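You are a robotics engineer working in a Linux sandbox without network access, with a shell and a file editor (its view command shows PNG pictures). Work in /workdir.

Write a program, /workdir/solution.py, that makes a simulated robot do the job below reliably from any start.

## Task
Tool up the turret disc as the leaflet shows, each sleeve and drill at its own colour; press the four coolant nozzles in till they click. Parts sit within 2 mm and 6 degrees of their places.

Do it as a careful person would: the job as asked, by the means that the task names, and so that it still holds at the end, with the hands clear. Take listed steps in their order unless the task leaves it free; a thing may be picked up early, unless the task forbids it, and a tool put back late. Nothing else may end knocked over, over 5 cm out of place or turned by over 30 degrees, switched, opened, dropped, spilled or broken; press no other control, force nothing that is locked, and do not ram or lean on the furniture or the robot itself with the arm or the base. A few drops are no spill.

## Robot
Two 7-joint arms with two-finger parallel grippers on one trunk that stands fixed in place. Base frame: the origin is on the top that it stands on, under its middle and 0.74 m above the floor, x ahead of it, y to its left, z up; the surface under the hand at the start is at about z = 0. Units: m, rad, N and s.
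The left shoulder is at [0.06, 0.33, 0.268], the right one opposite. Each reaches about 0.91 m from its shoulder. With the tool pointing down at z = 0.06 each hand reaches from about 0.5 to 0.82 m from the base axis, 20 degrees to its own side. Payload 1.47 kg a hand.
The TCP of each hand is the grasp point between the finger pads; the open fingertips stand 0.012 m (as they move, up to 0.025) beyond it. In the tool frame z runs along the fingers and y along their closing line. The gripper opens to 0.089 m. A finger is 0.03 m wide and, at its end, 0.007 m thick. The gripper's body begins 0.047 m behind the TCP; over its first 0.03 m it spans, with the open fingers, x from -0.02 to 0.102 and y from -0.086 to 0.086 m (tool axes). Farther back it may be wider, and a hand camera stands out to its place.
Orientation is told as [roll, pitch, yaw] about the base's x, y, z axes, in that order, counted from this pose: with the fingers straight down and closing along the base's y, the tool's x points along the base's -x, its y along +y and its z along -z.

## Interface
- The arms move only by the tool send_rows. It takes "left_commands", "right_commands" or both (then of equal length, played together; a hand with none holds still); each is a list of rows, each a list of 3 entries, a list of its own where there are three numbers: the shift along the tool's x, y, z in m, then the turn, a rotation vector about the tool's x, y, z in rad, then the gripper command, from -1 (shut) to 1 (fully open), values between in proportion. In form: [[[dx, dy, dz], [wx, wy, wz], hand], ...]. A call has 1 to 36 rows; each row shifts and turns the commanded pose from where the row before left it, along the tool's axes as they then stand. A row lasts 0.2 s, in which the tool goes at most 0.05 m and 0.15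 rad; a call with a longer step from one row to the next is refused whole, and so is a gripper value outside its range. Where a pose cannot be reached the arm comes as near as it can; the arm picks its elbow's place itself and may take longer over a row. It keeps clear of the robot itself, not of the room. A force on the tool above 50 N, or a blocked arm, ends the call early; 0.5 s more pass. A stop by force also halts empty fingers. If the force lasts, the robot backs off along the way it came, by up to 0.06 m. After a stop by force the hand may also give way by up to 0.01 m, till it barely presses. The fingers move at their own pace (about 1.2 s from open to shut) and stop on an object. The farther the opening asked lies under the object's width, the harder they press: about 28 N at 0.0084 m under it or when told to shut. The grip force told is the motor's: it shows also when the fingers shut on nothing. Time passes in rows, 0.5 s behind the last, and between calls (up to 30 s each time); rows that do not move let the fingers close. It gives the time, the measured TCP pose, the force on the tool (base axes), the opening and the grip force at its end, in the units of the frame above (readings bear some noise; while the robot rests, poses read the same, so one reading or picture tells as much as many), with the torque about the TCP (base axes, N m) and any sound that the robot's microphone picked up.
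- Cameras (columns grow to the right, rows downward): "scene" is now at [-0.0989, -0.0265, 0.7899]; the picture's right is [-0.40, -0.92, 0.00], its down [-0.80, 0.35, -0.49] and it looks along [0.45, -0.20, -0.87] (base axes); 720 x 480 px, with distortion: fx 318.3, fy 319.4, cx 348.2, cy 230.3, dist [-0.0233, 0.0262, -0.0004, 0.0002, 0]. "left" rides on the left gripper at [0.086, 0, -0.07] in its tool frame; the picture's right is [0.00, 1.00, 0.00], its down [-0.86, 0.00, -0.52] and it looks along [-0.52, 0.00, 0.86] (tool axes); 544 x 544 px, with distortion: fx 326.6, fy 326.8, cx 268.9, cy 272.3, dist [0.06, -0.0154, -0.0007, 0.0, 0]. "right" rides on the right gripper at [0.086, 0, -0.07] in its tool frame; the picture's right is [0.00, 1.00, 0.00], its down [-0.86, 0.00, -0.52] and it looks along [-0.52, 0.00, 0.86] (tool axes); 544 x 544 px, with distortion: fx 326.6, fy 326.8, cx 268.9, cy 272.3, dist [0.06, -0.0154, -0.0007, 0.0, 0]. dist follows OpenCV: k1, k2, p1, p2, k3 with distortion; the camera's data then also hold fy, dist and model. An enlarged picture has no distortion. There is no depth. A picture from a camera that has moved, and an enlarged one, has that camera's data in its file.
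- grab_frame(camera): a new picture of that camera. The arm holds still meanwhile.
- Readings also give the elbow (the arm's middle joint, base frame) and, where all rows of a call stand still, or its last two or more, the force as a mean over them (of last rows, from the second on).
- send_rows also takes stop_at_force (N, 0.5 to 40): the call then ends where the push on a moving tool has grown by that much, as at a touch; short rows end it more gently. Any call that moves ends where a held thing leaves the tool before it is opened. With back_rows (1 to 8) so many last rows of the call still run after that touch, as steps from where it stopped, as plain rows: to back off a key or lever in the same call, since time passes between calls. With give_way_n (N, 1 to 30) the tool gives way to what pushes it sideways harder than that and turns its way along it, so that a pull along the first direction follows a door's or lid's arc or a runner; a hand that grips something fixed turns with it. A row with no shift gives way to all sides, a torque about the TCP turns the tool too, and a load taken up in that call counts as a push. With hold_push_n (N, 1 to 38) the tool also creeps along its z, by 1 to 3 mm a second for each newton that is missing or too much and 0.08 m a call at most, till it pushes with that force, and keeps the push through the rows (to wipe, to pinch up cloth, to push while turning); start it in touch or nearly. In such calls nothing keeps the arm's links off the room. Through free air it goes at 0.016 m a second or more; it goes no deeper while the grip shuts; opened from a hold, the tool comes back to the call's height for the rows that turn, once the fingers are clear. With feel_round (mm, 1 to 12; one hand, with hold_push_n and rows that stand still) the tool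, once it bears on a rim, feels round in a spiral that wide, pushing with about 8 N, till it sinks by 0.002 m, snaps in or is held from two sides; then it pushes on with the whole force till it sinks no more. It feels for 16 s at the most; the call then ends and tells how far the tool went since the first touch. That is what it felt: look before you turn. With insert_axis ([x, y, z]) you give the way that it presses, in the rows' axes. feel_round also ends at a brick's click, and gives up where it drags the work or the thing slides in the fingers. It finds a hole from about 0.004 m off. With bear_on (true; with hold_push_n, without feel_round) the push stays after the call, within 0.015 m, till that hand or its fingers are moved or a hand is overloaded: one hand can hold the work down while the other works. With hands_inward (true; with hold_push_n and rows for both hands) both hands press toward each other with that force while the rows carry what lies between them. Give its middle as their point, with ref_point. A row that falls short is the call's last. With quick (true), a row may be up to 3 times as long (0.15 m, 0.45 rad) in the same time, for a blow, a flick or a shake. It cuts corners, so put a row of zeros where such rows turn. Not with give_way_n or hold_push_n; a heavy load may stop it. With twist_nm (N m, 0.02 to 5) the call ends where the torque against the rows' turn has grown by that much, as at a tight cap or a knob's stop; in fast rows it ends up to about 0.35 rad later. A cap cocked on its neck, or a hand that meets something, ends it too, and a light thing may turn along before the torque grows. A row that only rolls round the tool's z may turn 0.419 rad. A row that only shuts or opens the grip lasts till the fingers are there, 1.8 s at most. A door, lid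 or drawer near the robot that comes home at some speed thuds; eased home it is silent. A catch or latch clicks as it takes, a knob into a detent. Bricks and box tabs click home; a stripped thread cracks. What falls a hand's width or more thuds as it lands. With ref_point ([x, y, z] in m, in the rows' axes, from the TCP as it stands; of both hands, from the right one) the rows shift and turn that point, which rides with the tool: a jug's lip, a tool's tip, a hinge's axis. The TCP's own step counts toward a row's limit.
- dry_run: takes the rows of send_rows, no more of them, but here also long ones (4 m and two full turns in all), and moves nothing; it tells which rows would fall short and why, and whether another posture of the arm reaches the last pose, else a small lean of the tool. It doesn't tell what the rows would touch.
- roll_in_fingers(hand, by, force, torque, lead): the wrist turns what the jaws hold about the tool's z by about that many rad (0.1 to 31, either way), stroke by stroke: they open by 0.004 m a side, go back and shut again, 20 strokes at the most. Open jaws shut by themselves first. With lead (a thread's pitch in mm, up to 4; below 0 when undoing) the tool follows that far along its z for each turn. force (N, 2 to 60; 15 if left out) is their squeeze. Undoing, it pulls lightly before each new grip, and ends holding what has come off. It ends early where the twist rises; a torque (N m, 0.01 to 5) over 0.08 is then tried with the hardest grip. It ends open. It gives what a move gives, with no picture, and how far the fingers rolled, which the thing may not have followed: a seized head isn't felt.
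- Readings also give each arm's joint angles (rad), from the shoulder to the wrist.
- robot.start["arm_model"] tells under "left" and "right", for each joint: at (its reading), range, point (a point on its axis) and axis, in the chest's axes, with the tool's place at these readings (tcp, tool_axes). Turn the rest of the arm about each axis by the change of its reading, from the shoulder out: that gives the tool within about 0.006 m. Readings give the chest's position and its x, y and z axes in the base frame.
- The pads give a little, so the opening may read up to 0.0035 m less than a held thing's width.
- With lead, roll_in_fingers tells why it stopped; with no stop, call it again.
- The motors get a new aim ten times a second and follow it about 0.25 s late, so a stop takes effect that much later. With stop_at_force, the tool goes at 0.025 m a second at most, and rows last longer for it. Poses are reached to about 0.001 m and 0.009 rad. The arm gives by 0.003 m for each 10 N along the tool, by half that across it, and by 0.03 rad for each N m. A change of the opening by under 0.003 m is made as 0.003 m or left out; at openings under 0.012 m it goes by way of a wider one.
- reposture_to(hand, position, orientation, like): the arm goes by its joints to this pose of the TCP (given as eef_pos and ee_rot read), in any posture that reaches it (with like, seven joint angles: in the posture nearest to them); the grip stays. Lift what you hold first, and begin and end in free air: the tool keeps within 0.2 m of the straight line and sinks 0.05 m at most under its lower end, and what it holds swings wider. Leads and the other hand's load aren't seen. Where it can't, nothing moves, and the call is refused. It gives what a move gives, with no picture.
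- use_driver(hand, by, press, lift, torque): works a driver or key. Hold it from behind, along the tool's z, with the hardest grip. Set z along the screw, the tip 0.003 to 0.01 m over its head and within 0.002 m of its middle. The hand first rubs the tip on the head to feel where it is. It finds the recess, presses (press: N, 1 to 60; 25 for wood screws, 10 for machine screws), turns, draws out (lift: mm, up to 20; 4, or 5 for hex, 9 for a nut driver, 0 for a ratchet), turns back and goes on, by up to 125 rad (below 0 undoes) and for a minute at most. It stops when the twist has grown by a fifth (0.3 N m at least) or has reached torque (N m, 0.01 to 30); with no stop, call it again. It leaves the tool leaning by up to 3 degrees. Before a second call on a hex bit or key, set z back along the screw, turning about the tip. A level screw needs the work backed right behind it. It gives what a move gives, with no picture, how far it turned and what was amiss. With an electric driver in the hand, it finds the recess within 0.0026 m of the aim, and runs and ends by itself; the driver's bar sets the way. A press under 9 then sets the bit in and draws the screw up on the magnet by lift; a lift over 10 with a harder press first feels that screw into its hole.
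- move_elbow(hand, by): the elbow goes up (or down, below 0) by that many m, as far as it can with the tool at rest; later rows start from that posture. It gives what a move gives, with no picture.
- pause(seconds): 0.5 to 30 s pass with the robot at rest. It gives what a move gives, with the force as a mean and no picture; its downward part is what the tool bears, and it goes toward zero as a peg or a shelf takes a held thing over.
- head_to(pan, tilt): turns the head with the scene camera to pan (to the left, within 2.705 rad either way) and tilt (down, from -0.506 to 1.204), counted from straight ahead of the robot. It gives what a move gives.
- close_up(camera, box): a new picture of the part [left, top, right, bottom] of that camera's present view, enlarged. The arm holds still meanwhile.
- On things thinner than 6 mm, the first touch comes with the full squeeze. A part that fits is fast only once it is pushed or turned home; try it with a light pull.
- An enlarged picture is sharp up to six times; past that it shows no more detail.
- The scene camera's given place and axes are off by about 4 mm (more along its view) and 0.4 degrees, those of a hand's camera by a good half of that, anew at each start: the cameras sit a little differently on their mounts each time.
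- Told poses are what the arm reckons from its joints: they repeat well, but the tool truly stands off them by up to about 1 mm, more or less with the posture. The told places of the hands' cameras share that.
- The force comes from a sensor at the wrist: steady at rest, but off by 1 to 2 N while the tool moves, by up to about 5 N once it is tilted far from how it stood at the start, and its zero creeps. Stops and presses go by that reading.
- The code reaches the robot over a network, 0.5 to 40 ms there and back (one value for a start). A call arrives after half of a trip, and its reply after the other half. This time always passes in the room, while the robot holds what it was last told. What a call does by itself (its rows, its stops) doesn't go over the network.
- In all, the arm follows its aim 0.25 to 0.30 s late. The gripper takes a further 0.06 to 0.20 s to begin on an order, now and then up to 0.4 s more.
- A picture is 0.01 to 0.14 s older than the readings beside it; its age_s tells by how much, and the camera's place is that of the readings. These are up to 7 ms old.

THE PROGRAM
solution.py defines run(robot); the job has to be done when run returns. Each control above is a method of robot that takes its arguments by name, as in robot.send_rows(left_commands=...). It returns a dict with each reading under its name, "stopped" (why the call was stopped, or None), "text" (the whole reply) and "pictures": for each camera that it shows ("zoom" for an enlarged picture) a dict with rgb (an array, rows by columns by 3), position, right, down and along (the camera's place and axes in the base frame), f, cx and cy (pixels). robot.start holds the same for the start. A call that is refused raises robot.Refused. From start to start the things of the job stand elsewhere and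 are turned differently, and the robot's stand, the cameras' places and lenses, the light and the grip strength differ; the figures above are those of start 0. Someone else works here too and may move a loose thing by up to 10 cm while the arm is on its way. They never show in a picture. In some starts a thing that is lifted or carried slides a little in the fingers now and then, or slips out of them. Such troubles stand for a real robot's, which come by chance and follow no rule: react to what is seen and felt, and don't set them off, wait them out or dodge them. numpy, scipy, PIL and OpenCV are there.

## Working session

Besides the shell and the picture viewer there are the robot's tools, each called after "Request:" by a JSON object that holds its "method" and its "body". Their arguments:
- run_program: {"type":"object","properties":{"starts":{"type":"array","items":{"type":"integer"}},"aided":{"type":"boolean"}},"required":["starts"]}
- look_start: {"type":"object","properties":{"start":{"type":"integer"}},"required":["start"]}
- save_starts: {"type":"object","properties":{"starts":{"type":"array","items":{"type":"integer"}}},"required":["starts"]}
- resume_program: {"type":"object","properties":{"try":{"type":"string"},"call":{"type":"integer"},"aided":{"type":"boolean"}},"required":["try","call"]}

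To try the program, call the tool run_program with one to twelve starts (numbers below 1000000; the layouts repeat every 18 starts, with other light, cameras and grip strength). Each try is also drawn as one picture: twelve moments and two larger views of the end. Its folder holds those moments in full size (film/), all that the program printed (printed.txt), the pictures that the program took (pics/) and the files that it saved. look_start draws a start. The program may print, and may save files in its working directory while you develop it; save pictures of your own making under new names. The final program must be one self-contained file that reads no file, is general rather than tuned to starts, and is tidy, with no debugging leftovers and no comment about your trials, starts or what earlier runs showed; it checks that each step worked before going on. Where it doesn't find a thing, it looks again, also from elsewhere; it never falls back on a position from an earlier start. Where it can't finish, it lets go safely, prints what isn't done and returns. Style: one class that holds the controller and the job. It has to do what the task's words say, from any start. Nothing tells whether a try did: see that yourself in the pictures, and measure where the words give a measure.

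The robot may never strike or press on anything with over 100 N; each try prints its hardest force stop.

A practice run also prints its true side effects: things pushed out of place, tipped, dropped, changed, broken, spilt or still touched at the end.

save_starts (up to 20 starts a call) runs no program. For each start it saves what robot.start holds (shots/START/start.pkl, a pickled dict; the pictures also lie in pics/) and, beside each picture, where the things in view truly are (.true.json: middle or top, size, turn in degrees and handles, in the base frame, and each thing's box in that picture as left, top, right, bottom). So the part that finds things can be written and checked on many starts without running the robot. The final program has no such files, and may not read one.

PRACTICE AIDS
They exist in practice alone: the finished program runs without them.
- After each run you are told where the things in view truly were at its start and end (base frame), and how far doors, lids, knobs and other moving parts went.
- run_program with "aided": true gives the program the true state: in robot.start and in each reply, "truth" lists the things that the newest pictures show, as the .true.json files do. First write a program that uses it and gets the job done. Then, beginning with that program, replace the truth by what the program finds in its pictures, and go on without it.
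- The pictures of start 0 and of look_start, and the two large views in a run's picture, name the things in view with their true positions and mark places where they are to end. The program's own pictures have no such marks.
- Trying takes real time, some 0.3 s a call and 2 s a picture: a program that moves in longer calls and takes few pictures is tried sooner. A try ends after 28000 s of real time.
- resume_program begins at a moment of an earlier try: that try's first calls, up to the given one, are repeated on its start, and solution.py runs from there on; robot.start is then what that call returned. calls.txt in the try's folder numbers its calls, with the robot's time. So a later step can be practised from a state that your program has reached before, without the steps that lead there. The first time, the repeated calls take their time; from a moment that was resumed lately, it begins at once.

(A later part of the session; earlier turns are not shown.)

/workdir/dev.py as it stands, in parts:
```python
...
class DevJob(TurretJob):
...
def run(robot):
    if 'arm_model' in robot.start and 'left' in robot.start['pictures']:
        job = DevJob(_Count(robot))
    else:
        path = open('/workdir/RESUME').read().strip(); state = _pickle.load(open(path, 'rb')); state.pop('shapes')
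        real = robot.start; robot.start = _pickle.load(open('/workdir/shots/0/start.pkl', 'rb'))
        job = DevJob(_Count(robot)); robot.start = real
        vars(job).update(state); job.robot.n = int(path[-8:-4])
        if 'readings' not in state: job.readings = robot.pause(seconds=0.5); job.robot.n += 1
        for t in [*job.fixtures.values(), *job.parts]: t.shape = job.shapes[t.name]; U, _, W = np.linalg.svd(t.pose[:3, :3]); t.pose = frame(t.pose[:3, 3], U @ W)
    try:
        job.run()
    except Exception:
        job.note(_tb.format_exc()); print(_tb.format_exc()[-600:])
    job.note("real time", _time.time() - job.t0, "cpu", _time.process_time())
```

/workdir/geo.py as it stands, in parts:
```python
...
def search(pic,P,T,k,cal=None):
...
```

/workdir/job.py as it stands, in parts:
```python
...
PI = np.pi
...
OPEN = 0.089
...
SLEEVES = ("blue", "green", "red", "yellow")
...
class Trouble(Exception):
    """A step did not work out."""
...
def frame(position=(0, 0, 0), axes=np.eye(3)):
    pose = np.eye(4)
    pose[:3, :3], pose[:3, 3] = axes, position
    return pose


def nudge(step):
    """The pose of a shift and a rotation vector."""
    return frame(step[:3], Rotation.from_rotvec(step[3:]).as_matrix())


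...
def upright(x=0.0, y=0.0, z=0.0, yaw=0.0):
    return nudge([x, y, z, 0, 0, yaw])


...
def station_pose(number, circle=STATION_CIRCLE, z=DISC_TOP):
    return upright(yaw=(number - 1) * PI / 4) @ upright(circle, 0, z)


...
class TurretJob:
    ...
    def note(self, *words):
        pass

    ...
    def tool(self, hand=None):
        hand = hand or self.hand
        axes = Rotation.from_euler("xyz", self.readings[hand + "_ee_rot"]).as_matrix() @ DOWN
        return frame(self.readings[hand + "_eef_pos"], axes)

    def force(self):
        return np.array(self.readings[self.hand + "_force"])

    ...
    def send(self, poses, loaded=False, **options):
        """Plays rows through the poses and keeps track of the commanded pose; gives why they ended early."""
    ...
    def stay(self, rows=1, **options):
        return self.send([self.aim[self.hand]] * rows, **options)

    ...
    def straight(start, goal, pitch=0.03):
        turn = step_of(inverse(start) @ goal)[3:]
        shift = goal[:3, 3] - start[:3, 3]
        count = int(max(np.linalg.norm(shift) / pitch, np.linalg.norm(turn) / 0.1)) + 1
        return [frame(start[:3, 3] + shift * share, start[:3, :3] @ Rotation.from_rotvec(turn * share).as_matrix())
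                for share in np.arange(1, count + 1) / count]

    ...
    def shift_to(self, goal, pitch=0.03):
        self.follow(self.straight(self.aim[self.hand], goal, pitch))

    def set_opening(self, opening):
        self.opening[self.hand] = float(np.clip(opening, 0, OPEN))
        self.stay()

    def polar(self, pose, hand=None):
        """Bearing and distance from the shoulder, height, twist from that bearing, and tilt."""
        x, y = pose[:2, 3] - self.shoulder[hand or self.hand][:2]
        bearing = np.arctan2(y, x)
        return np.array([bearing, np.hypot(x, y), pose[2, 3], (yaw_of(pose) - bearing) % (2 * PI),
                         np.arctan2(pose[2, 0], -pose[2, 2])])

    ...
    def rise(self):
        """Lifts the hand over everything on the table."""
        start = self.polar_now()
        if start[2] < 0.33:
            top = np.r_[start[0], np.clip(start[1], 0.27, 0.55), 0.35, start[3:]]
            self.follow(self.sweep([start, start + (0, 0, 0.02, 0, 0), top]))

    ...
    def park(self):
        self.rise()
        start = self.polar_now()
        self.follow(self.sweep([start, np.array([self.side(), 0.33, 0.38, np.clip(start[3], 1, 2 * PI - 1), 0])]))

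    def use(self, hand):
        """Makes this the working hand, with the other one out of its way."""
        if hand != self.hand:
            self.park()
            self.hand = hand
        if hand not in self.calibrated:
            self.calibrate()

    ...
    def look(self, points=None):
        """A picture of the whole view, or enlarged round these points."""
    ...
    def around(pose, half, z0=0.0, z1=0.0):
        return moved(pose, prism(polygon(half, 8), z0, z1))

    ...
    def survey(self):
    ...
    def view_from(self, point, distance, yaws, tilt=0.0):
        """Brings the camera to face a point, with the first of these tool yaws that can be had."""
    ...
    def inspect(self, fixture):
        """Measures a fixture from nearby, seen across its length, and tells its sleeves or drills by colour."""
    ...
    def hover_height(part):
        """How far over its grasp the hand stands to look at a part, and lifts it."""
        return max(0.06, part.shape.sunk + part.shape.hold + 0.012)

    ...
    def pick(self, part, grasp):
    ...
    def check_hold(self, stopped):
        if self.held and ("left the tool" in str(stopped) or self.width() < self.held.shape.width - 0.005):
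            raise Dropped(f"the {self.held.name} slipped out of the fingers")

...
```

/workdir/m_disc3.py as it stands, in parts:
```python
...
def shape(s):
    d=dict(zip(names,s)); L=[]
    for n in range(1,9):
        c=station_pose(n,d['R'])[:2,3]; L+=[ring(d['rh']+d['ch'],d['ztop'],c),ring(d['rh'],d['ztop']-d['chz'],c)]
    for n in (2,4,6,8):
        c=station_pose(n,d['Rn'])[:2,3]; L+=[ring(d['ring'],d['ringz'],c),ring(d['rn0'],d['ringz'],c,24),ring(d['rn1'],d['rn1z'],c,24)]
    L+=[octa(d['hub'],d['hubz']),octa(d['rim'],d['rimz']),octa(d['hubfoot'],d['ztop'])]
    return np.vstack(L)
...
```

View /workdir/runs/021_start1/film.png

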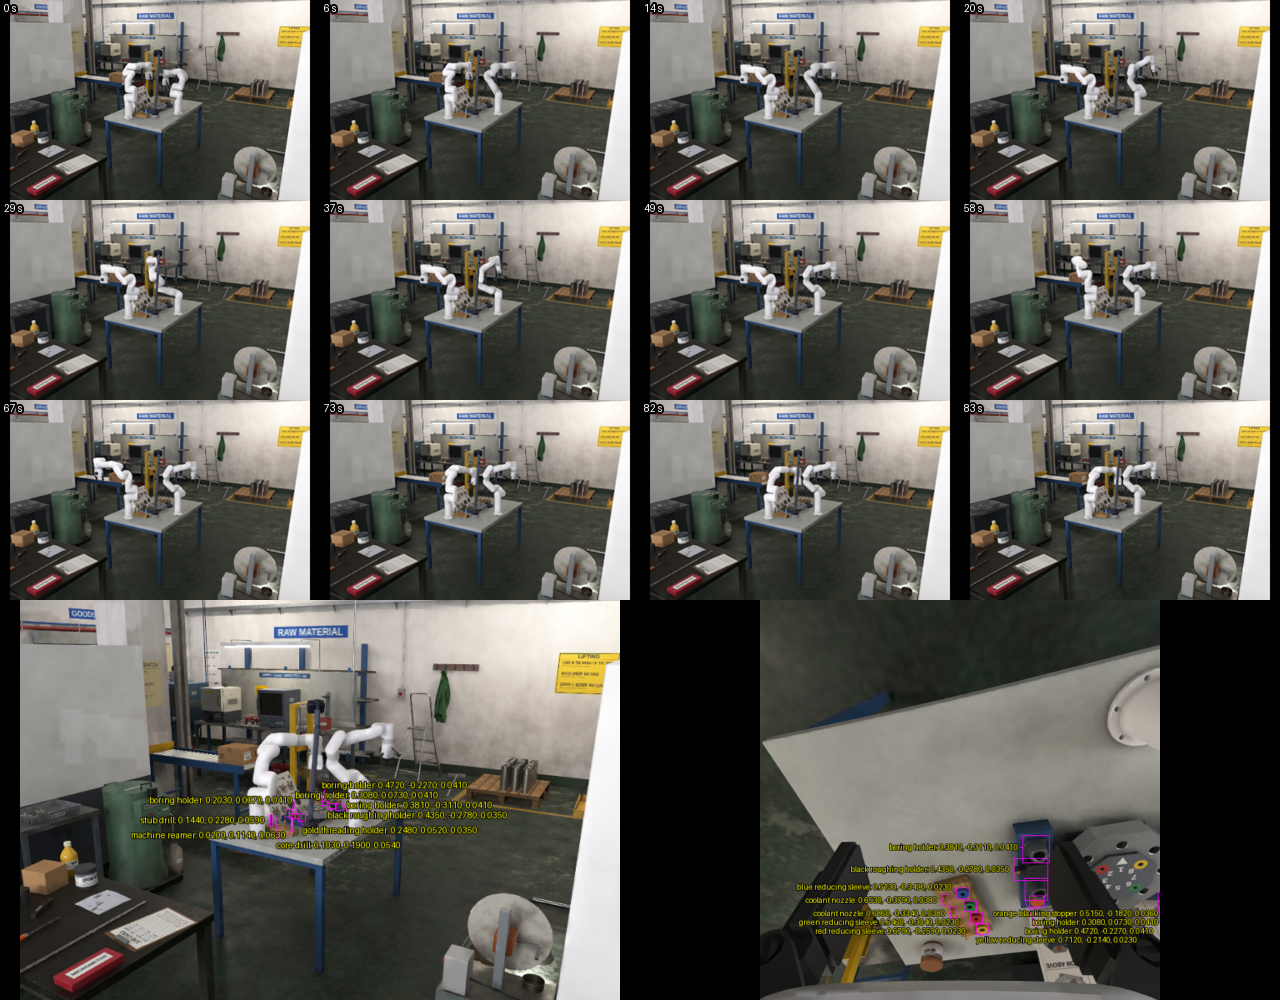

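```bash
cd /workdir && ls runs/021_start7/states; cat > tail_x.py <<'E'

def _press(self, most, enough):
    start, zero, axes = self.tool()[:3, 3], self.force(), self.aim[self.hand][:3, :3]
    bearing = self.polar(self.tool())[0]
    lean, side = np.array([-0.4 * np.cos(bearing), -0.4 * np.sin(bearing), -1]), np.zeros(2)
    wig = 0.08 if self.held else 0
    for k in range(25):
        height = self.tool()[2, 3]
        goal = frame(np.r_[start[:2] + side, height] + lean * (height - self.aim[self.hand][2, 3] + 0.0018), upright(yaw=wig * (-1) ** k * (k > 1))[:3, :3] @ axes)
        stopped = self.send([goal, goal], loaded=True)
        self.check_hold(stopped)
        push = self.force() - zero
        side += 0.00015 * push[:2] + 0.3 * (start - self.tool()[:3, 3])[:2]
        self.note("press", np.round((self.tool()[:3, 3] - start) * 1000, 1), np.round(push, 1), self.clicked, self.readings['right_torque'])
        if stopped or push[2] > most or enough(push[2]):
            break
    relaxed = frame(self.tool()[:3, 3], self.aim[self.hand][:3, :3])
    self.send(self.straight(self.aim[self.hand], relaxed, 0.006) + [relaxed])
    self.note("relaxed", np.round((self.tool()[:3, 3] - start) * 1000, 1), self.force() - zero)
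    if self.held:
        self.stay(4, give_way_n=1)
        self.note("gave way", np.round((self.tool()[:3, 3] - start) * 1000, 1), self.force() - zero, self.readings['text'][-300:])
DevJob.press = _press
_mp = DevJob.mount_part
def _once(self, *a):
    _mp(self, *a)
    for _ in range(1):
        self.note('elbow', self.readings['right_elbow'], self.readings['right_joint angles'])
        self.readings = self.robot.move_elbow(hand='right', by=0.3)
        self.note('elbow', self.readings['right_elbow'], self.readings['right_joint angles'], self.readings['text'][-300:])
    raise Trouble("end")
DevJob.mount_part = _once
E
echo /workdir/runs/021_start7/states/0143.pkl > RESUME; ./build tail_x.py
```

```text
0012.pkl
0077.pkl
0110.pkl
0143.pkl
```

Request:
{"method": "resume_program", "body": {"try": "021_start7", "call": 143}}

```text
start 7: the program ran to its end; ended at 214 s after 19 calls; force stops 0; side effects: turret nozzle4 is still touched; picture: runs/022_start7/film.png
truly, at the start (base frame, m): black roughing holder middle [0.335, -0.445, 0.035], turned -103.0 degrees; gold threading holder middle [0.315, -0.027, 0.035], turned 109.0 degrees; orange blanking stopper middle [0.459, -0.456, 0.036], turned -103.0 degrees; boring holder middle [0.379, -0.021, 0.041], turned 109.0 degrees; boring holder middle [0.277, -0.419, 0.041], turned -103.0 degrees; boring holder middle [0.398, -0.446, 0.041], turned -103.0 degrees; green reducing sleeve middle [0.398, -0.601, 0.023], turned -66.0 degrees; red reducing sleeve middle [0.449, -0.578, 0.023], turned -66.0 degrees; yellow reducing sleeve middle [0.5, -0.555, 0.023], turned -66.0 degrees; blue reducing sleeve middle [0.347, -0.624, 0.023], turned -66.0 degrees; stub drill middle [0.338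, 0.135, 0.059], turned -74.0 degrees; coolant nozzle middle [0.368, -0.67, 0.038], turned -66.0 degrees; coolant nozzle middle [0.419, -0.647, 0.038], turned -66.0 degrees; coolant nozzle middle [0.47, -0.624, 0.038], turned -66.0 degrees; coolant nozzle middle [0.521, -0.601, 0.038], turned -66.0 degrees; leaflet middle [0.628, -0.131, 0.133], turned -90.0 degrees
truly, at the end (base frame, m): black roughing holder middle [0.335, -0.445, 0.035], turned -103.0 degrees; gold threading holder middle [0.315, -0.027, 0.035], turned 109.0 degrees; boring holder middle [0.379, -0.021, 0.041], turned 109.0 degrees; boring holder middle [0.277, -0.419, 0.041], turned -103.0 degrees; boring holder middle [0.398, -0.446, 0.041], turned -103.0 degrees; stub drill middle [0.338, 0.135, 0.059], turned -74.0 degrees; coolant nozzle middle [0.313, -0.257, 0.088], turned -15.0 degrees; coolant nozzle middle [0.313, -0.183, 0.088], turned 15.0 degrees; coolant nozzle middle [0.387, -0.258, 0.088], turned -15.0 degrees; coolant nozzle middle [0.387, -0.183, 0.093], turned -19.0 degrees; left holder carrier middle [0.292, -0.054, 0.02], turned -71.0 degrees; leaflet middle [0.628, -0.131, 0.133], turned -90.0 degrees; right holder carrier middle [0.369, -0.436, 0.02], turned -103.0 degrees; drill block middle [0.257, 0.112, 0.017], turned -74.0 degrees; sleeve block middle [0.433, -0.612, 0.014], turned -66.0 degrees
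=True)
  File "solution.py", line 315, in send
    self.readings = self.robot.send_rows(**self.rows_through(chunk), **options)
                    ~~~~~~~~~~~~~~~~~~~~^^^^^^^^^^^^^^^^^^^^^^^^^^^^^^^^^^^^^^^
  File "solution.py", line 1212, in call
    self.n += 1; rep = getattr(self.r, name)(**k)
                       ~~~~~~~~~~~~~~~~~~~~~^^^^^
           ~~~~~~~~~~~~^^
Refused: row 1 steps farther than a row can; nothing moved
```

```bash
cd /workdir && ./lg 022 400 | tail -50
```

```text
[195s c147 v27] fit nozzle 164 0.86 [ 0.05 -0.01  0.    0.    0.   -0.  ]
[199s c149 v27] down None [-0.1  0.6 -0.3] [ 0.28 -0.12  0.09 -4.    2.    1.86]
[200s c150 v27] shut 0.0148 27.6 [ 0.   0.7 -0.2] [ 0.38 -0.13 -0.01 -4.    2.    1.86]
[207s c154 v28] fit disc 598 0.83 [ 0.03 -0.19 -0.01 -0.18  1.18 -0.82]
[207s c155 v29] fit nozzle 110 0.76 [-0.07 -0.07 -0.14  0.09 -1.17  0.  ]
[207s c155 v29] held 0.76 [ 0.  -0.1  0.1 -0.7 -1.  -0. ]
[210s c157 v29] lower stopped in row 6 (ri [-0.7  0.5  0.7] [ 0.04  0.16 -6.91  1.09 -1.17  0.39]
[211s c158 v29] press [ 0.  -0.1 -0.1] [-0.5  0.8  3.4] False [-0.09, 0.03, 0.01]
[212s c159 v29] press [-0.1  0.  -0.5] [ 0.1 -1.1  4.3] False [-0.1, -0.04, 0.01]
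[213s c160 v29] press [-0.1 -0.2 -1.2] [0.2 0.6 6. ] False [-0.1, -0.05, 0.0]
[214s c161 v29] press [-0.1 -0.2 -1.6] [-2.7 -0.9 11.8] False [-0.08, 0.02, 0.0]
[214s c162 v29] Traceback (most recent call last):
  File "solution.py", line 1231, in run
    job.run()
    ~~~~~~~^^
  File "solution.py", line 1156, in run
    self.mount_part(*self.todo[0])
    ~~~~~~~~~~~~~~~^^^^^^^^^^^^^^^
  File "solution.py", line 1260, in _once
    _mp(self, *a)
    ~~~^^^^^^^^^^
  File "solution.py", line 1207, in mount_part
    return super().mount_part(*a, **k)
           ~~~~~~~~~~~~~~~~~~^^^^^^^^^
  File "solution.py", line 1137, in mount_part
    self.finish(part, local, raised(self.put(local), self.hover_height(part)))
                                    ~~~~~~~~^^^^^^^
  File "solution.py", line 1077, in put
    proud = self.insert(seat)
  File "solution.py", line 1054, in insert
    self.press(16 if part.name == "nozzle" else 14,
    ~~~~~~~~~~^^^^^^^^^^^^^^^^^^^^^^^^^^^^^^^^^^^^^
               lambda push: proud() < 0.0008 or push < 2 and proud() < touch - 0.003)
               ^^^^^^^^^^^^^^^^^^^^^^^^^^^^^^^^^^^^^^^^^^^^^^^^^^^^^^^^^^^^^^^^^^^^^^
  File "solution.py", line 1244, in _press
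    stopped = self.send([goal, goal], loaded=True)
  File "solution.py", line 315, in send
    self.readings = self.robot.send_rows(**self.rows_through(chunk), **options)
                    ~~~~~~~~~~~~~~~~~~~~^^^^^^^^^^^^^^^^^^^^^^^^^^^^^^^^^^^^^^^
  File "solution.py", line 1212, in call
    self.n += 1; rep = getattr(self.r, name)(**k)
                       ~~~~~~~~~~~~~~~~~~~~~^^^^^
           ~~~~~~~~~~~~^^
Refused: row 1 steps farther than a row can; nothing moved

[214s c162 v29] real time 30.790624856948853 cpu 1.539446729
```

```bash
cd /workdir && sed -i 's/wig = 0.08/wig = 0.07/' tail_x.py && sed -i 's/print(_tb.format_exc()\[-600:\])/print(_tb.format_exc()[-200:])/' dev.py && ./build tail_x.py
```

```text
(no output)
```

Request:
{"method": "resume_program", "body": {"try": "021_start7", "call": 143}}

```text
start 7: the program ran to its end; ended at 243 s after 46 calls; force stops 0; side effects: none; picture: runs/023_start7/film.png
truly, at the start (base frame, m): black roughing holder middle [0.335, -0.445, 0.035], turned -103.0 degrees; gold threading holder middle [0.315, -0.027, 0.035], turned 109.0 degrees; orange blanking stopper middle [0.459, -0.456, 0.036], turned -103.0 degrees; boring holder middle [0.379, -0.021, 0.041], turned 109.0 degrees; boring holder middle [0.277, -0.419, 0.041], turned -103.0 degrees; boring holder middle [0.398, -0.446, 0.041], turned -103.0 degrees; green reducing sleeve middle [0.398, -0.601, 0.023], turned -66.0 degrees; red reducing sleeve middle [0.449, -0.578, 0.023], turned -66.0 degrees; yellow reducing sleeve middle [0.5, -0.555, 0.023], turned -66.0 degrees; blue reducing sleeve middle [0.347, -0.624, 0.023], turned -66.0 degrees; stub drill middle [0.338, 0.135, 0.059], turned -74.0 degrees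; coolant nozzle middle [0.368, -0.67, 0.038], turned -66.0 degrees; coolant nozzle middle [0.419, -0.647, 0.038], turned -66.0 degrees; coolant nozzle middle [0.47, -0.624, 0.038], turned -66.0 degrees; coolant nozzle middle [0.521, -0.601, 0.038], turned -66.0 degrees; leaflet middle [0.628, -0.131, 0.133], turned -90.0 degrees
truly, at the end (base frame, m): black roughing holder middle [0.335, -0.445, 0.035], turned -103.0 degrees; boring holder middle [0.379, -0.021, 0.041], turned 109.0 degrees; boring holder middle [0.277, -0.419, 0.041], turned -103.0 degrees; boring holder middle [0.398, -0.446, 0.041], turned -103.0 degrees; green reducing sleeve middle [0.398, -0.601, 0.023], turned -66.0 degrees; blue reducing sleeve middle [0.347, -0.624, 0.023], turned -66.0 degrees; coolant nozzle middle [0.313, -0.257, 0.088], turned -15.0 degrees; coolant nozzle middle [0.313, -0.183, 0.088], turned 15.0 degrees; coolant nozzle middle [0.387, -0.258, 0.088], turned -15.0 degrees; coolant nozzle middle [0.388, -0.183, 0.088], turned -14.0 degrees; left holder carrier middle [0.292, -0.054, 0.02], turned -71.0 degrees; leaflet middle [0.628, -0.131, 0.133], turned -90.0 degrees; right holder carrier middle [0.369, -0.436, 0.02], turned -103.0 degrees; drill block middle [0.257, 0.112, 0.017], turned -74.0 degrees
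Not done: end
```

```bash
cd /workdir && ./lg 023 500 | tail -42
```

```text
[217s c164 v29] press [-0.3 -0.4 -4.1] [-1.  -0.2 15.8] False [-0.08, 0.0, -0.03]
[218s c165 v29] press [-0.1 -0.7 -5.5] [-1.8 -1.  17.9] False [-0.12, 0.05, 0.04]
[219s c166 v29] relaxed [ 0.2 -0.6 -5.4] [-0.8 -0.1  1.4]
[220s c167 v29] gave way [ 0.2 -0.6 -5.4] [-0.7 -0.2  1.4] ight_finger_force: 27.0
right_joint angles: [-0.147, -0.199, 0.572, 2.604, 0.173, 0.714, -2.007]
right_elbow: [0.05, -0.2999, 0.5641]
right joints allow a turn about the tool's z of: [5.76, -1.047]
chest position: [0.0, -0.0001, 0.2679]
chest axes: [[1.0, 0.0, 0.0], [0.0, 1.0, 0.0], [0.0, 0.0, 1.0]]
[221s c168 v29] lower stopped in row 3 (ri [ 1.5 -1.5 -0.1] [-0.67 -0.24 -2.26 -1.09 -1.11  9.02]
[222s c169 v29] press [-0.1  0.1  0. ] [-0.2  0.6  3.4] False [-0.11, -0.05, 0.0]
[223s c170 v29] press [-0.2  0.1  0. ] [-0.6 -1.5  7.8] False [-0.19, -0.03, 0.01]
[224s c171 v29] press [-0.2  0.   0. ] [ 0.1 -0.8  8.8] False [-0.19, -0.04, -0.03]
[225s c172 v29] press [-0.4 -0.1 -0.1] [-2.5 -1.1 13.9] False [-0.17, -0.05, 0.01]
[226s c173 v29] press [-0.4  0.2 -0.4] [-0.5 -0.2 16. ] False [-0.13, 0.0, -0.02]
[227s c174 v29] press [-0.5  0.  -2.5] [ 0.1 -0.4 15. ] True [-0.13, -0.07, 0.0]
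[228s c175 v29] relaxed [-0.2  0.2 -2.6] [ 1.4 -0.3 -0.7]
[230s c176 v29] gave way [-0.2  0.2 -2.6] [ 1.4 -0.4 -0.6] ht_finger_force: 28.4
right_joint angles: [-0.129, -0.192, 0.562, 2.608, 0.155, 0.702, -1.983]
right_elbow: [0.0511, -0.3011, 0.5641]
right joints allow a turn about the tool's z of: [5.76, -1.047]
chest position: [0.0, -0.0001, 0.2679]
chest axes: [[1.0, 0.0, 0.0], [0.0, 1.0, 0.0], [0.0, 0.0, 1.0]]
[230s c176 v29] proud -0.3
[235s c180 v29] lower stopped in row 5 (ri [-0.1  0.6 -0.2] [-0.27  1.04 -0.91 -2.   -2.    1.54]
[236s c181 v29] press [-0.2 -0.1 -0.2] [ 0.8 -0.4  2.8] True [-0.09, -0.05, 0.0]
[237s c182 v29] press [-0.8 -0.5 -0.3] [1.  0.6 4.7] True [-0.06, -0.03, 0.01]
[238s c183 v29] press [ 0.5 -0.3 -0.5] [0.5 0.3 8.9] True [-0.06, 0.03, 0.0]
[238s c184 v29] press [ 0.3 -0.3 -0.5] [ 0.5 -0.6 12.7] True [-0.08, 0.0, 0.0]
[240s c185 v29] relaxed [-0.7 -1.2 -0.2] [0.5 0.2 0.6]
[240s c185 v29] pushed True [-0.71 -0.28 -0.71 -2.   -2.    0.54]
[242s c188 v30] fit disc 576 0.63 [ 0.11 -0.09  0.07  1.25  1.43  0.39]
[242s c188 v30] fit nozzle 163 0.9 [-0.12  0.25  1.73  4.01 29.41  0.  ]
[242s c188 v30] sits 0.9 [-0.1  0.2  1.7  4.  29.4  0. ]
[242s c188 v30] elbow [0.0112, -0.301, 0.5599] [-0.089, -0.332, 0.494, 2.527, 0.202, 0.918, -2.028]
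[243s c189 v30] elbow [0.0112, -0.301, 0.5599] [-0.089, -0.33, 0.494, 2.527, 0.202, 0.918, -2.028] ight_finger_force: 0.1
right_joint angles: [-0.089, -0.33, 0.494, 2.527, 0.202, 0.918, -2.028]
right_elbow: [0.0112, -0.301, 0.5599]
right hand out of reach, approached as far as the arm can: row 1
chest position: [0.0, -0.0001, 0.2679]
chest axes: [[1.0, 0.0, 0.0], [0.0, 1.0, 0.0], [0.0, 0.0, 1.0]]
[243s c189 v30] real time 68.12922310829163 cpu 1.945482907
```

```bash
cd /workdir && python3 - <<'E'
import re,glob,numpy as np
for d in sorted(glob.glob('runs/02[01]_*')):
    name=None
    for l in open(d+'/log.txt'):
        if '=====' in l: name=l.split('===== ')[1].split(' [')[0]; first=True
        m=re.search(r'held ([0-9.]+) \[(.*)\]',l)
        if m:
            v=np.array(m[2].split(),float)
            if np.abs(v[:3]).max()>1.6 or np.abs(v[3:]).max()>22 or float(m[1])<0.65: print(d[5:],name,'first' if first else 'later',m[1],v)
            first=False
        m=re.search(r'sits ([0-9.]+) \[(.*)\]',l)
        if m:
            v=np.array(m[2].split(),float)
            if np.abs(v[:3]).max()>1.6 or np.abs(v[3:]).max()>25 or float(m[1])<0.65: print('      sits',d[5:],name,m[1],v)
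        m=re.search(r'fit (.*) (\d+) ([0-9.]+) \[(.*)\]',l)
        if m and m[1] in('disc','rack','block','gold carrier','orange carrier'):
            v=np.array(m[4].split(),float)
            if float(m[3])<0.56 or np.abs(v[:2]).max()>9: print('             fit',d[5:],l.strip()[:110])
E
```

```text
020_start0 green drill right first 0.95 [ 0.  -0.8  2.6  9.8 -1.6  0. ]
      sits 020_start0 green drill right 0.9 [ 0.  -0.3  2.6  5.2 -1.4 -0. ]
      sits 020_start0 green drill right 0.91 [ 0.1 -0.3  2.4  4.7  0.3 -0. ]
      sits 020_start0 green drill right 0.9 [ 0.  -0.3  2.5  5.5 -0.1 -0. ]
020_start5 stopper right later 0.85 [ 0.   0.1 -2.3 -3.9 -0.1  0. ]
020_start5 black holder right first 0.67 [-0.6 -0.1  0.   2.8 24.2  0.2]
020_start5 boring holder right first 0.96 [-0.4  0.3 -3.3  7.5 15.4 56.8]
      sits 020_start5 green drill right 0.93 [-0.1 -0.5  1.8  9.8 -0.5 -0. ]
             fit 021_start10 [36s c16 v5] fit disc 1899 0.82 [ 5.02 12.34 -1.13  0.88 -0.41 -1.09]
             fit 021_start10 [53s c26 v8] fit disc 1674 0.86 [ -1.67 -10.14   0.15  -0.59   1.95  -1.33]
             fit 021_start10 [72s c41 v13] fit disc 1710 0.82 [ -1.28 -10.16   0.04  -0.73   1.24  -1.21]
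021_start10 nozzle right later 0.81 [-0.4  0.2  0.2 19.3 36.2 -0. ]
             fit 021_start10 [336s c266 v48] fit orange carrier 593 0.54 [-0.49  0.39  0.53  1.4   2.68 -0.62]
021_start10 boring holder right first 0.19 [-0.  0.  0.  0.  0.  0.]
021_start10 boring holder right later 0.21 [ 0. -0.  0. -0. -0. -0.]
021_start10 boring holder right later 0.19 [ 0. -0.  0. -0.  0. -0.]
021_start10 boring holder right later 0.2 [ 0.  0.  0.  0.  0. -0.]
021_start10 boring holder right later 0.19 [ 0.  0.  0. -0.  0.  0.]
021_start10 boring holder right later 0.2 [-0. -0.  0. -0.  0.  0.]
             fit 021_start11 [339s c271 v44] fit gold carrier 523 0.55 [-0.01  0.05  0.5  -0.31  2.67  0.76]
      sits 021_start11 silver holder right 0.64 [  0.2   0.2  -0.3   3.1 -13.2   3.8]
021_start11 boring holder right first 0.73 [  0.1  -0.1  -4.   -5.2   7.1 -13.2]
      sits 021_start11 boring holder right 0.83 [  0.3  -0.1   0.3   1.9   4.4 -37.4]
             fit 021_start11 [520s c403 v74] fit rack 336 0.29 [ 1.38 -0.8   1.47 -0.09  0.18  1.58]
021_start12 green drill right first 0.91 [ 0.5 -0.1  1.9 10.7  2.5 -0. ]
      sits 021_start12 green drill right 0.87 [ 0.2 -0.5  2.9  5.3  0.3 -0. ]
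      sits 021_start13 boring holder right 0.86 [  0.3   0.1   0.2   3.6   0.9 -36.4]
021_start2 silver holder right first 0.62 [  0.4   0.   -0.1   0.9 -10.    0.9]
      sits 021_start2 red drill right 0.9 [ 0.2  0.3  1.7 -6.9  2.2 -0. ]
      sits 021_start2 red drill right 0.92 [ 0.2  0.3  1.7 -6.6  0.7 -0. ]
021_start2 green drill right first 0.95 [ -0.3   0.9   2.2 -10.7   1.5  -0. ]
      sits 021_start2 green drill right 0.93 [ 0.1  0.4  2.5 -7.9  1.8 -0. ]
      sits 021_start3 nozzle right 0.81 [-0.1 -0.3  1.1 26.  15.4 -0.1]
021_start3 gold holder right first 0.64 [ 0.7 -0.1 -0.8  0.2 17.3  1.5]
021_start4 green drill right first 0.95 [ 0.2 -0.6  2.5  9.8  7.   0. ]
      sits 021_start4 green drill right 0.92 [ 0.4 -0.5  3.2  4.5  1.8 -0. ]
021_start6 green drill right first 0.92 [ 0.3  0.7  1.8 -7.5 -2.8  0. ]
      sits 021_start6 green drill right 0.93 [  0.1   0.4   1.9 -10.4   1.2  -0. ]
      sits 021_start7 nozzle right 0.3 [-0.4 -0.5  5.8  9.   6.3 -0. ]
      sits 021_start7 nozzle right 0.27 [-0.5 -1.1  3.2  2.3 -9.4  0. ]
021_start8 green drill right later 0.95 [-0.   0.9  1.9 -5.4 -0.2  0. ]
      sits 021_start8 green drill right 0.88 [-0.1  0.3  1.9 -7.  -0.4 -0. ]
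021_start9 nozzle right first 0.58 [-0.1  0.5  0.1 -2.1 -0.6  0. ]
021_start9 gold holder right first 0.64 [ 0.3  0.2 -0.7 -1.6 22.2 -0.4]
021_start9 silver holder right first 0.59 [  0.3  -0.3 -16.   -2.7  -5.7  -3.3]
021_start9 black holder right first 0.69 [-0.   0.2 -0.6 -0.1 23.7 -0.8]
      sits 021_start9 black holder right 0.78 [ 0.9  0.2 -1.7 -2.2 -2.3 -2.9]
021_start9 yellow drill right first 0.96 [ 0.  -0.  -2.7 -3.   1.4 -0. ]
021_start9 green drill right first 0.87 [-0.3  1.2  2.2 -9.8  2.7 -0. ]
021_start9 green drill right later 0.94 [  0.2  -0.9   1.6 -26.4  -0.4  -0.1]
      sits 021_start9 green drill right 0.89 [ 0.1  0.4  2.4 -8.   0.6 -0. ]
```

```bash
cd /workdir && cat > tail_x.py <<'E'

def _run(self):
    rng = np.random.default_rng(int(abs(self.robot.start['right_eef_pos'][0]) * 1e4))
    self.park(); self.survey(); self.use("right")
    disc = self.fixtures["disc"]
    for f in ("rack", "block", "gold carrier", "orange carrier"): self.inspect(self.fixtures[f])
    out = []
    for name in ["nozzle", "stopper", rng.choice(["gold holder", "silver holder", "black holder"]), "boring holder", rng.choice(SLEEVES) + " sleeve", rng.choice(SLEEVES) + " drill"]:
        try:
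            cands = [p for p in self.parts if p.name == name]; part = cands[rng.integers(len(cands))]
            plan = self.plan(part, disc.pose @ station_pose(5))
            if not plan: continue
            self.pick(part, plan[0])
            here = self.aim[self.hand]
            lift = max(part.shape.stem, 0.026 * ("drill" in name)) + rng.uniform(0.004, 0.025)
            a = rng.uniform(0, 2 * PI); d = rng.uniform(0.002, 0.012)
            goal = upright(d * np.cos(a), d * np.sin(a), lift - self.hover_height(part)) @ here @ nudge([0, 0, 0, *rng.normal(0, 0.07, 2), 0])
            self.shift_to(goal)
            self.held = None; home = part.pose; part.pose = None
            self.set_opening(part.shape.width + 0.015); self.stay(3)
            self.shift_to(here); self.set_opening(OPEN)
            self.note("dropped", name, lift, d)
            bearing = self.polar(home)[0]
            views = []
            for yaws in ([bearing + PI / 2 + x for x in (0, 0.5, -0.5)], [bearing + 3 * PI / 2 + x for x in (0, 0.5, -0.5)]):
                if self.view_from(home[:3, 3], 0.3, yaws):
                    for half in (0.09, 0.2):
                        v = self.look(self.around(home, half)); del v.image; v.rgb = v.rgb.astype(np.uint8); views.append(v)
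            rep = self.robot.grab_frame(camera="right")
            out.append(dict(name=name, home=home, views=views, index=[p is part for p in self.parts].index(True), truth=rep.get("truth"),
                            fixtures={k: f.pose for k, f in self.fixtures.items()}, parts=[(p.name, p.pose) for p in self.parts]))
            _pickle.dump(out, open("drops.pkl", "wb"))
        except Trouble as t:
            self.note("trouble", t); self.held = None
            self.set_opening(OPEN); self.rise()
DevJob.run = _run
E
./build tail_x.py
```

```text
(no output)
```

Request:
{"method": "run_program", "body": {"starts": [0,2,4,6,8,12,14,16], "aided": true}}

```text
start 0: the program ran to its end; ended at 266 s after 184 calls; force stops 0; side effects: none; picture: runs/024_start0/film.png
truly, at the start (base frame, m): black roughing holder middle [0.303, -0.418, 0.035], turned -84.0 degrees; silver finishing holder middle [0.172, -0.054, 0.035], turned 97.0 degrees; gold threading holder middle [0.295, -0.039, 0.035], turned 97.0 degrees; orange blanking stopper middle [0.425, -0.388, 0.036], turned -84.0 degrees; boring holder middle [0.236, -0.062, 0.041], turned 97.0 degrees; boring holder middle [0.359, -0.046, 0.041], turned 97.0 degrees; boring holder middle [0.24, -0.412, 0.041], turned -84.0 degrees; boring holder middle [0.363, -0.398, 0.041], turned -84.0 degrees; green reducing sleeve middle [0.204, -0.543, 0.023], turned -87.0 degrees; machine reamer middle [0.224, 0.071, 0.063], turned -73.0 degrees; red reducing sleeve middle [0.26, -0.54, 0.023], turned -87.0 degrees; spotting drill middle [0.277, 0.088, 0.049], turned -73.0 degrees; yellow reducing sleeve middle [0.316, -0.536, 0.023], turned -87.0 degrees; core drill middle [0.331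, 0.104, 0.054], turned -73.0 degrees; blue reducing sleeve middle [0.148, -0.546, 0.023], turned -87.0 degrees; stub drill middle [0.384, 0.121, 0.059], turned -73.0 degrees
truly, at the end (base frame, m): black roughing holder middle [0.304, -0.478, 0.04], turned 108.0 degrees; silver finishing holder middle [0.172, -0.054, 0.035], turned 97.0 degrees; gold threading holder middle [0.295, -0.039, 0.035], turned 97.0 degrees; orange blanking stopper middle [0.428, -0.395, 0.049], turned -80.0 degrees; boring holder middle [0.236, -0.062, 0.041], turned 97.0 degrees; boring holder middle [0.359, -0.046, 0.041], turned 97.0 degrees; boring holder middle [0.239, -0.411, 0.041], turned -84.0 degrees; boring holder middle [0.363, -0.398, 0.041], turned -84.0 degrees; machine reamer middle [0.224, 0.071, 0.063], turned -73.0 degrees; spotting drill middle [0.277, 0.088, 0.049], turned -73.0 degrees; yellow reducing sleeve middle [0.317, -0.54, 0.023], turned -91.0 degrees; core drill middle [0.377, 0.101, 0.042], turned -95.0 degrees; stub drill middle [0.384, 0.121, 0.059], turned -73.0 degrees; drill block middle [0.304, 0.096, 0.017], turned -73.0 degrees; left holder carrier middle [0.267, -0.061, 0.02], turned -83.0 degrees

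start 2: the program ran to its end; ended at 245 s after 176 calls; force stops 0; side effects: none; picture: runs/024_start2/film.png
truly, at the start (base frame, m): black roughing holder middle [0.241, -0.395, 0.035], turned -115.0 degrees; silver finishing holder middle [0.162, 0.049, 0.035], turned 83.0 degrees; gold threading holder middle [0.285, 0.033, 0.035], turned 83.0 degrees; orange blanking stopper middle [0.359, -0.434, 0.036], turned -115.0 degrees; boring holder middle [0.222, 0.025, 0.041], turned 83.0 degrees; boring holder middle [0.345, 0.011, 0.041], turned 83.0 degrees; boring holder middle [0.19, -0.356, 0.041], turned -115.0 degrees; boring holder middle [0.302, -0.41, 0.041], turned -115.0 degrees; green reducing sleeve middle [0.377, -0.597, 0.023], turned -92.0 degrees; machine reamer middle [0.388, 0.139, 0.063], turned -90.0 degrees; red reducing sleeve middle [0.433, -0.599, 0.023], turned -92.0 degrees; spotting drill middle [0.444, 0.139, 0.049], turned -90.0 degrees; yellow reducing sleeve middle [0.489, -0.6, 0.023], turned -92.0 degrees; core drill middle [0.5, 0.139, 0.054], turned -90.0 degrees; blue reducing sleeve middle [0.321, -0.596, 0.023], turned -92.0 degrees; stub drill middle [0.556, 0.139, 0.059], turned -90.0 degrees
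truly, at the end (base frame, m): silver finishing holder middle [0.162, 0.049, 0.035], turned 83.0 degrees; gold threading holder middle [0.285, 0.033, 0.035], turned 83.0 degrees; orange blanking stopper middle [0.37, -0.429, 0.052], turned 120.0 degrees; boring holder middle [0.222, 0.025, 0.041], turned 83.0 degrees; boring holder middle [0.346, 0.011, 0.041], turned 84.0 degrees; boring holder middle [0.19, -0.356, 0.041], turned -115.0 degrees; boring holder middle [0.304, -0.41, 0.041], turned -116.0 degrees; green reducing sleeve middle [0.377, -0.597, 0.023], turned -92.0 degrees; machine reamer middle [0.388, 0.139, 0.063], turned -90.0 degrees; red reducing sleeve middle [0.433, -0.599, 0.023], turned -92.0 degrees; spotting drill middle [0.444, 0.139, 0.049], turned -90.0 degrees; yellow reducing sleeve middle [0.493, -0.601, 0.036], turned -93.0 degrees; core drill middle [0.5, 0.139, 0.054], turned -90.0 degrees; blue reducing sleeve middle [0.321, -0.596, 0.023], turned -92.0 degrees; stub drill middle [0.556, 0.139, 0.059], turned -90.0 degrees; coolant nozzle middle [0.32, -0.646, 0.038], turned -92.0 degrees

start 4: the program ran to its end; ended at 270 s after 185 calls; force stops 0; side effects: none; picture: runs/024_start4/film.png
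truly, at the start (base frame, m): black roughing holder middle [0.243, -0.447, 0.035], turned -71.0 degrees; gold threading holder middle [0.34, 0.014, 0.035], turned 98.0 degrees; orange blanking stopper middle [0.355, -0.392, 0.036], turned -71.0 degrees; boring holder middle [0.403, 0.008, 0.041], turned 98.0 degrees; boring holder middle [0.18, -0.455, 0.041], turned -71.0 degrees; boring holder middle [0.297, -0.415, 0.041], turned -71.0 degrees; green reducing sleeve middle [0.342, -0.585, 0.023], turned -81.0 degrees; machine reamer middle [0.401, 0.112, 0.063], turned -81.0 degrees; red reducing sleeve middle [0.397, -0.576, 0.023], turned -81.0 degrees; spotting drill middle [0.456, 0.12, 0.049], turned -81.0 degrees; yellow reducing sleeve middle [0.453, -0.568, 0.023], turned -81.0 degrees; core drill middle [0.512, 0.129, 0.054], turned -81.0 degrees; blue reducing sleeve middle [0.287, -0.593, 0.023], turned -81.0 degrees; stub drill middle [0.567, 0.138, 0.059], turned -81.0 degrees; coolant nozzle middle [0.294, -0.642, 0.038], turned -81.0 degrees; coolant nozzle middle [0.35, -0.634, 0.038], turned -81.0 degrees
truly, at the end (base frame, m): black roughing holder middle [0.243, -0.447, 0.035], turned -71.0 degrees; gold threading holder middle [0.257, 0.141, 0.029], turned -98.0 degrees; boring holder middle [0.403, 0.008, 0.041], turned 98.0 degrees; boring holder middle [0.224, -0.549, 0.035], turned 155.0 degrees; boring holder middle [0.298, -0.415, 0.041], turned -71.0 degrees; machine reamer middle [0.401, 0.112, 0.063], turned -81.0 degrees; spotting drill middle [0.456, 0.12, 0.049], turned -81.0 degrees; core drill middle [0.503, 0.131, 0.08], turned -75.0 degrees; stub drill middle [0.567, 0.138, 0.059], turned -81.0 degrees; drill block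 middle [0.484, 0.125, 0.017], turned -81.0 degrees; left holder carrier middle [0.311, -0.008, 0.02], turned -82.0 degrees; leaflet middle [0.603, -0.166, 0.133], turned -94.0 degrees

start 6: the program ran to its end; ended at 240 s after 170 calls; force stops 0; side effects: none; picture: runs/024_start6/film.png
truly, at the start (base frame, m): black roughing holder middle [0.304, -0.407, 0.035], turned -111.0 degrees; gold threading holder middle [0.353, 0.001, 0.035], turned 101.0 degrees; boring holder middle [0.295, -0.025, 0.041], turned 101.0 degrees; boring holder middle [0.417, -0.002, 0.041], turned 101.0 degrees; boring holder middle [0.25, -0.373, 0.041], turned -111.0 degrees; boring holder middle [0.366, -0.417, 0.041], turned -111.0 degrees; green reducing sleeve middle [0.25, -0.585, 0.023], turned -119.0 degrees; red reducing sleeve middle [0.299, -0.612, 0.023], turned -119.0 degrees; spotting drill middle [0.361, 0.122, 0.049], turned -93.0 degrees; yellow reducing sleeve middle [0.348, -0.64, 0.023], turned -119.0 degrees; core drill middle [0.417, 0.119, 0.054], turned -93.0 degrees; blue reducing sleeve middle [0.201, -0.558, 0.023], turned -119.0 degrees; stub drill middle [0.473, 0.115, 0.059], turned -93.0 degrees; coolant nozzle middle [0.177, -0.601, 0.038], turned -119.0 degrees; coolant nozzle middle [0.226, -0.629, 0.038], turned -119.0 degrees; coolant nozzle middle [0.275, -0.656, 0.038], turned -119.0 degrees
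truly, at the end (base frame, m): black roughing holder middle [0.303, -0.407, 0.035], turned -110.0 degrees; silver finishing holder middle [0.231, -0.019, 0.035], turned 101.0 degrees; gold threading holder middle [0.353, 0.001, 0.035], turned 101.0 degrees; boring holder middle [0.295, -0.025, 0.041], turned 101.0 degrees; boring holder middle [0.417, -0.002, 0.041], turned 101.0 degrees; boring holder middle [0.263, -0.357, 0.063], turned -96.0 degrees; boring holder middle [0.366, -0.417, 0.041], turned -110.0 degrees; machine reamer middle [0.305, 0.125, 0.063], turned -93.0 degrees; spotting drill middle [0.328, 0.128, 0.039], turned -122.0 degrees; core drill middle [0.417, 0.119, 0.054], turned -93.0 degrees; stub drill middle [0.473, 0.115, 0.059], turned -93.0 degrees; drill block middle [0.389, 0.12, 0.017], turned -93.0 degrees; left holder carrier middle [0.326, -0.022, 0.02], turned -79.0 degrees

start 8: the program ran to its end; ended at 263 s after 184 calls; force stops 0; side effects: none; picture: runs/024_start8/film.png
truly, at the start (base frame, m): black roughing holder middle [0.326, -0.426, 0.035], turned -95.0 degrees; silver finishing holder middle [0.259, -0.025, 0.035], turned 85.0 degrees; gold threading holder middle [0.382, -0.038, 0.035], turned 85.0 degrees; orange blanking stopper middle [0.451, -0.422, 0.036], turned -95.0 degrees; boring holder middle [0.319, -0.048, 0.041], turned 85.0 degrees; boring holder middle [0.443, -0.058, 0.041], turned 85.0 degrees; boring holder middle [0.265, -0.407, 0.041], turned -95.0 degrees; boring holder middle [0.389, -0.419, 0.041], turned -95.0 degrees; green reducing sleeve middle [0.434, -0.578, 0.023], turned -124.0 degrees; machine reamer middle [0.272, 0.11, 0.063], turned -92.0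 degrees; red reducing sleeve middle [0.481, -0.609, 0.023], turned -124.0 degrees; spotting drill middle [0.328, 0.109, 0.049], turned -92.0 degrees; yellow reducing sleeve middle [0.528, -0.641, 0.023], turned -124.0 degrees; core drill middle [0.384, 0.107, 0.054], turned -92.0 degrees; blue reducing sleeve middle [0.388, -0.547, 0.023], turned -124.0 degrees; stub drill middle [0.44, 0.105, 0.059], turned -92.0 degrees
truly, at the end (base frame, m): black roughing holder middle [0.326, -0.425, 0.035], turned -95.0 degrees; silver finishing holder middle [0.259, -0.025, 0.035], turned 85.0 degrees; gold threading holder middle [0.428, 0.038, 0.023], turned -67.0 degrees; boring holder middle [0.319, -0.048, 0.041], turned 85.0 degrees; boring holder middle [0.443, -0.058, 0.041], turned 85.0 degrees; boring holder middle [0.266, -0.407, 0.041], turned -95.0 degrees; boring holder middle [0.381, -0.384, 0.063], turned 65.0 degrees; machine reamer middle [0.271, 0.112, 0.063], turned -90.0 degrees; spotting drill middle [0.368, 0.097, 0.039], turned -96.0 degrees; core drill middle [0.383, 0.111, 0.054], turned -92.0 degrees; stub drill middle [0.44, 0.111, 0.059], turned -89.0 degrees; drill block middle [0.355, 0.112, 0.017], turned -90.0 degrees; left holder carrier middle [0.35, -0.053, 0.02], turned -95.0 degrees

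start 12: the program ran to its end; ended at 268 s after 185 calls; force stops 0; side effects: none; picture: runs/024_start12/film.png
truly, at the start (base frame, m): black roughing holder middle [0.333, -0.425, 0.035], turned -107.0 degrees; silver finishing holder middle [0.238, -0.023, 0.035], turned 86.0 degrees; gold threading holder middle [0.362, -0.033, 0.035], turned 86.0 degrees; boring holder middle [0.299, -0.044, 0.041], turned 86.0 degrees; boring holder middle [0.423, -0.051, 0.041], turned 86.0 degrees; boring holder middle [0.278, -0.395, 0.041], turned -107.0 degrees; boring holder middle [0.396, -0.431, 0.041], turned -107.0 degrees; green reducing sleeve middle [0.261, -0.569, 0.023], turned -91.0 degrees; machine reamer middle [0.353, 0.136, 0.063], turned -102.0 degrees; red reducing sleeve middle [0.317, -0.57, 0.023], turned -91.0 degrees; spotting drill middle [0.408, 0.124, 0.049], turned -102.0 degrees; yellow reducing sleeve middle [0.373, -0.571, 0.023], turned -91.0 degrees; core drill middle [0.463, 0.112, 0.054], turned -102.0 degrees; blue reducing sleeve middle [0.205, -0.568, 0.023], turned -91.0 degrees; stub drill middle [0.517, 0.1, 0.059], turned -102.0 degrees; coolant nozzle middle [0.204, -0.618, 0.038], turned -91.0 degrees
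truly, at the end (base frame, m): black roughing holder middle [0.332, -0.425, 0.035], turned -108.0 degrees; silver finishing holder middle [0.23, 0.075, 0.029], turned -49.0 degrees; gold threading holder middle [0.362, -0.033, 0.035], turned 86.0 degrees; boring holder middle [0.299, -0.044, 0.041], turned 86.0 degrees; boring holder middle [0.423, -0.052, 0.041], turned 86.0 degrees; boring holder middle [0.278, -0.395, 0.041], turned -107.0 degrees; boring holder middle [0.383, -0.445, 0.058], turned -129.0 degrees; green reducing sleeve middle [0.267, -0.571, 0.036], turned -106.0 degrees; machine reamer middle [0.407, 0.148, 0.041], turned -76.0 degrees; spotting drill middle [0.408, 0.124, 0.049], turned -102.0 degrees; core drill middle [0.462, 0.112, 0.054], turned -102.0 degrees; stub drill middle [0.517, 0.1, 0.059], turned -102.0 degrees; drill block middle [0.435, 0.118, 0.017], turned -102.0 degrees; left holder carrier middle [0.33, -0.049, 0.02], turned -94.0 degrees

start 14: the program ran to its end; ended at 268 s after 185 calls; force stops 0; side effects: none; picture: runs/024_start14/film.png
truly, at the start (base frame, m): black roughing holder middle [0.343, -0.418, 0.035], turned -72.0 degrees; silver finishing holder middle [0.286, -0.042, 0.035], turned 104.0 degrees; gold threading holder middle [0.407, -0.013, 0.035], turned 104.0 degrees; orange blanking stopper middle [0.456, -0.364, 0.036], turned -72.0 degrees; boring holder middle [0.35, -0.043, 0.041], turned 104.0 degrees; boring holder middle [0.47, -0.012, 0.041], turned 104.0 degrees; boring holder middle [0.28, -0.425, 0.041], turned -72.0 degrees; boring holder middle [0.398, -0.386, 0.041], turned -72.0 degrees; green reducing sleeve middle [0.258, -0.532, 0.023], turned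 -95.0 degrees; machine reamer middle [0.318, 0.118, 0.063], turned -94.0 degrees; red reducing sleeve middle [0.314, -0.537, 0.023], turned -95.0 degrees; spotting drill middle [0.374, 0.114, 0.049], turned -94.0 degrees; yellow reducing sleeve middle [0.37, -0.542, 0.023], turned -95.0 degrees; core drill middle [0.43, 0.11, 0.054], turned -94.0 degrees; blue reducing sleeve middle [0.202, -0.527, 0.023], turned -95.0 degrees; stub drill middle [0.486, 0.106, 0.059], turned -94.0 degrees
truly, at the end (base frame, m): black roughing holder middle [0.334, -0.468, 0.037], turned 38.0 degrees; silver finishing holder middle [0.286, -0.042, 0.035], turned 104.0 degrees; gold threading holder middle [0.407, -0.013, 0.035], turned 104.0 degrees; orange blanking stopper middle [0.46, -0.371, 0.049], turned -56.0 degrees; boring holder middle [0.35, -0.043, 0.041], turned 104.0 degrees; boring holder middle [0.47, -0.012, 0.041], turned 104.0 degrees; boring holder middle [0.273, -0.442, 0.06], turned -58.0 degrees; boring holder middle [0.398, -0.386, 0.041], turned -72.0 degrees; machine reamer middle [0.318, 0.118, 0.063], turned -94.0 degrees; red reducing sleeve middle [0.311, -0.543, 0.035], turned -95.0 degrees; spotting drill middle [0.374, 0.114, 0.049], turned -94.0 degrees; core drill middle [0.472, 0.126, 0.042], turned -71.0 degrees; stub drill middle [0.486, 0.106, 0.059], turned -94.0 degrees; drill block middle [0.402, 0.112, 0.017], turned -94.0 degrees; left holder carrier middle [0.381, -0.038, 0.02], turned -76.0 degrees

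start 16: the program ran to its end; ended at 270 s after 184 calls; force stops 0; side effects: none; picture: runs/024_start16/film.png
truly, at the start (base frame, m): black roughing holder middle [0.293, -0.457, 0.035], turned -89.0 degrees; silver finishing holder middle [0.246, 0.013, 0.035], turned 88.0 degrees; gold threading holder middle [0.37, 0.007, 0.035], turned 88.0 degrees; boring holder middle [0.308, -0.006, 0.041], turned 88.0 degrees; boring holder middle [0.432, -0.01, 0.041], turned 88.0 degrees; boring holder middle [0.231, -0.445, 0.041], turned -89.0 degrees; boring holder middle [0.355, -0.443, 0.041], turned -89.0 degrees; green reducing sleeve middle [0.251, -0.608, 0.023], turned -58.0 degrees; machine reamer middle [0.307, 0.135, 0.063], turned -96.0 degrees; red reducing sleeve middle [0.298, -0.579, 0.023], turned -58.0 degrees; spotting drill middle [0.363, 0.129, 0.049], turned -96.0 degrees; yellow reducing sleeve middle [0.346, -0.55, 0.023], turned -58.0 degrees; core drill middle [0.419, 0.124, 0.054], turned -96.0 degrees; blue reducing sleeve middle [0.203, -0.638, 0.023], turned -58.0 degrees; stub drill middle [0.474, 0.118, 0.059], turned -96.0 degrees; coolant nozzle middle [0.229, -0.68, 0.038], turned -58.0 degrees
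truly, at the end (base frame, m): black roughing holder middle [0.293, -0.457, 0.035], turned -89.0 degrees; silver finishing holder middle [0.246, 0.012, 0.035], turned 87.0 degrees; gold threading holder middle [0.37, 0.006, 0.035], turned 88.0 degrees; boring holder middle [0.308, -0.007, 0.041], turned 88.0 degrees; boring holder middle [0.432, -0.01, 0.041], turned 88.0 degrees; boring holder middle [0.23, -0.445, 0.041], turned -89.0 degrees; boring holder middle [0.355, -0.443, 0.041], turned -89.0 degrees; machine reamer middle [0.307, 0.135, 0.063], turned -96.0 degrees; spotting drill middle [0.351, 0.099, 0.039], turned -18.0 degrees; core drill middle [0.419, 0.124, 0.054], turned -96.0 degrees; blue reducing sleeve middle [0.207, -0.639, 0.036], turned -58.0 degrees; stub drill middle [0.474, 0.118, 0.059], turned -96.0 degrees; drill block middle [0.391, 0.126, 0.017], turned -96.0 degrees; left holder carrier middle [0.339, -0.011, 0.02], turned -92.0 degrees
```

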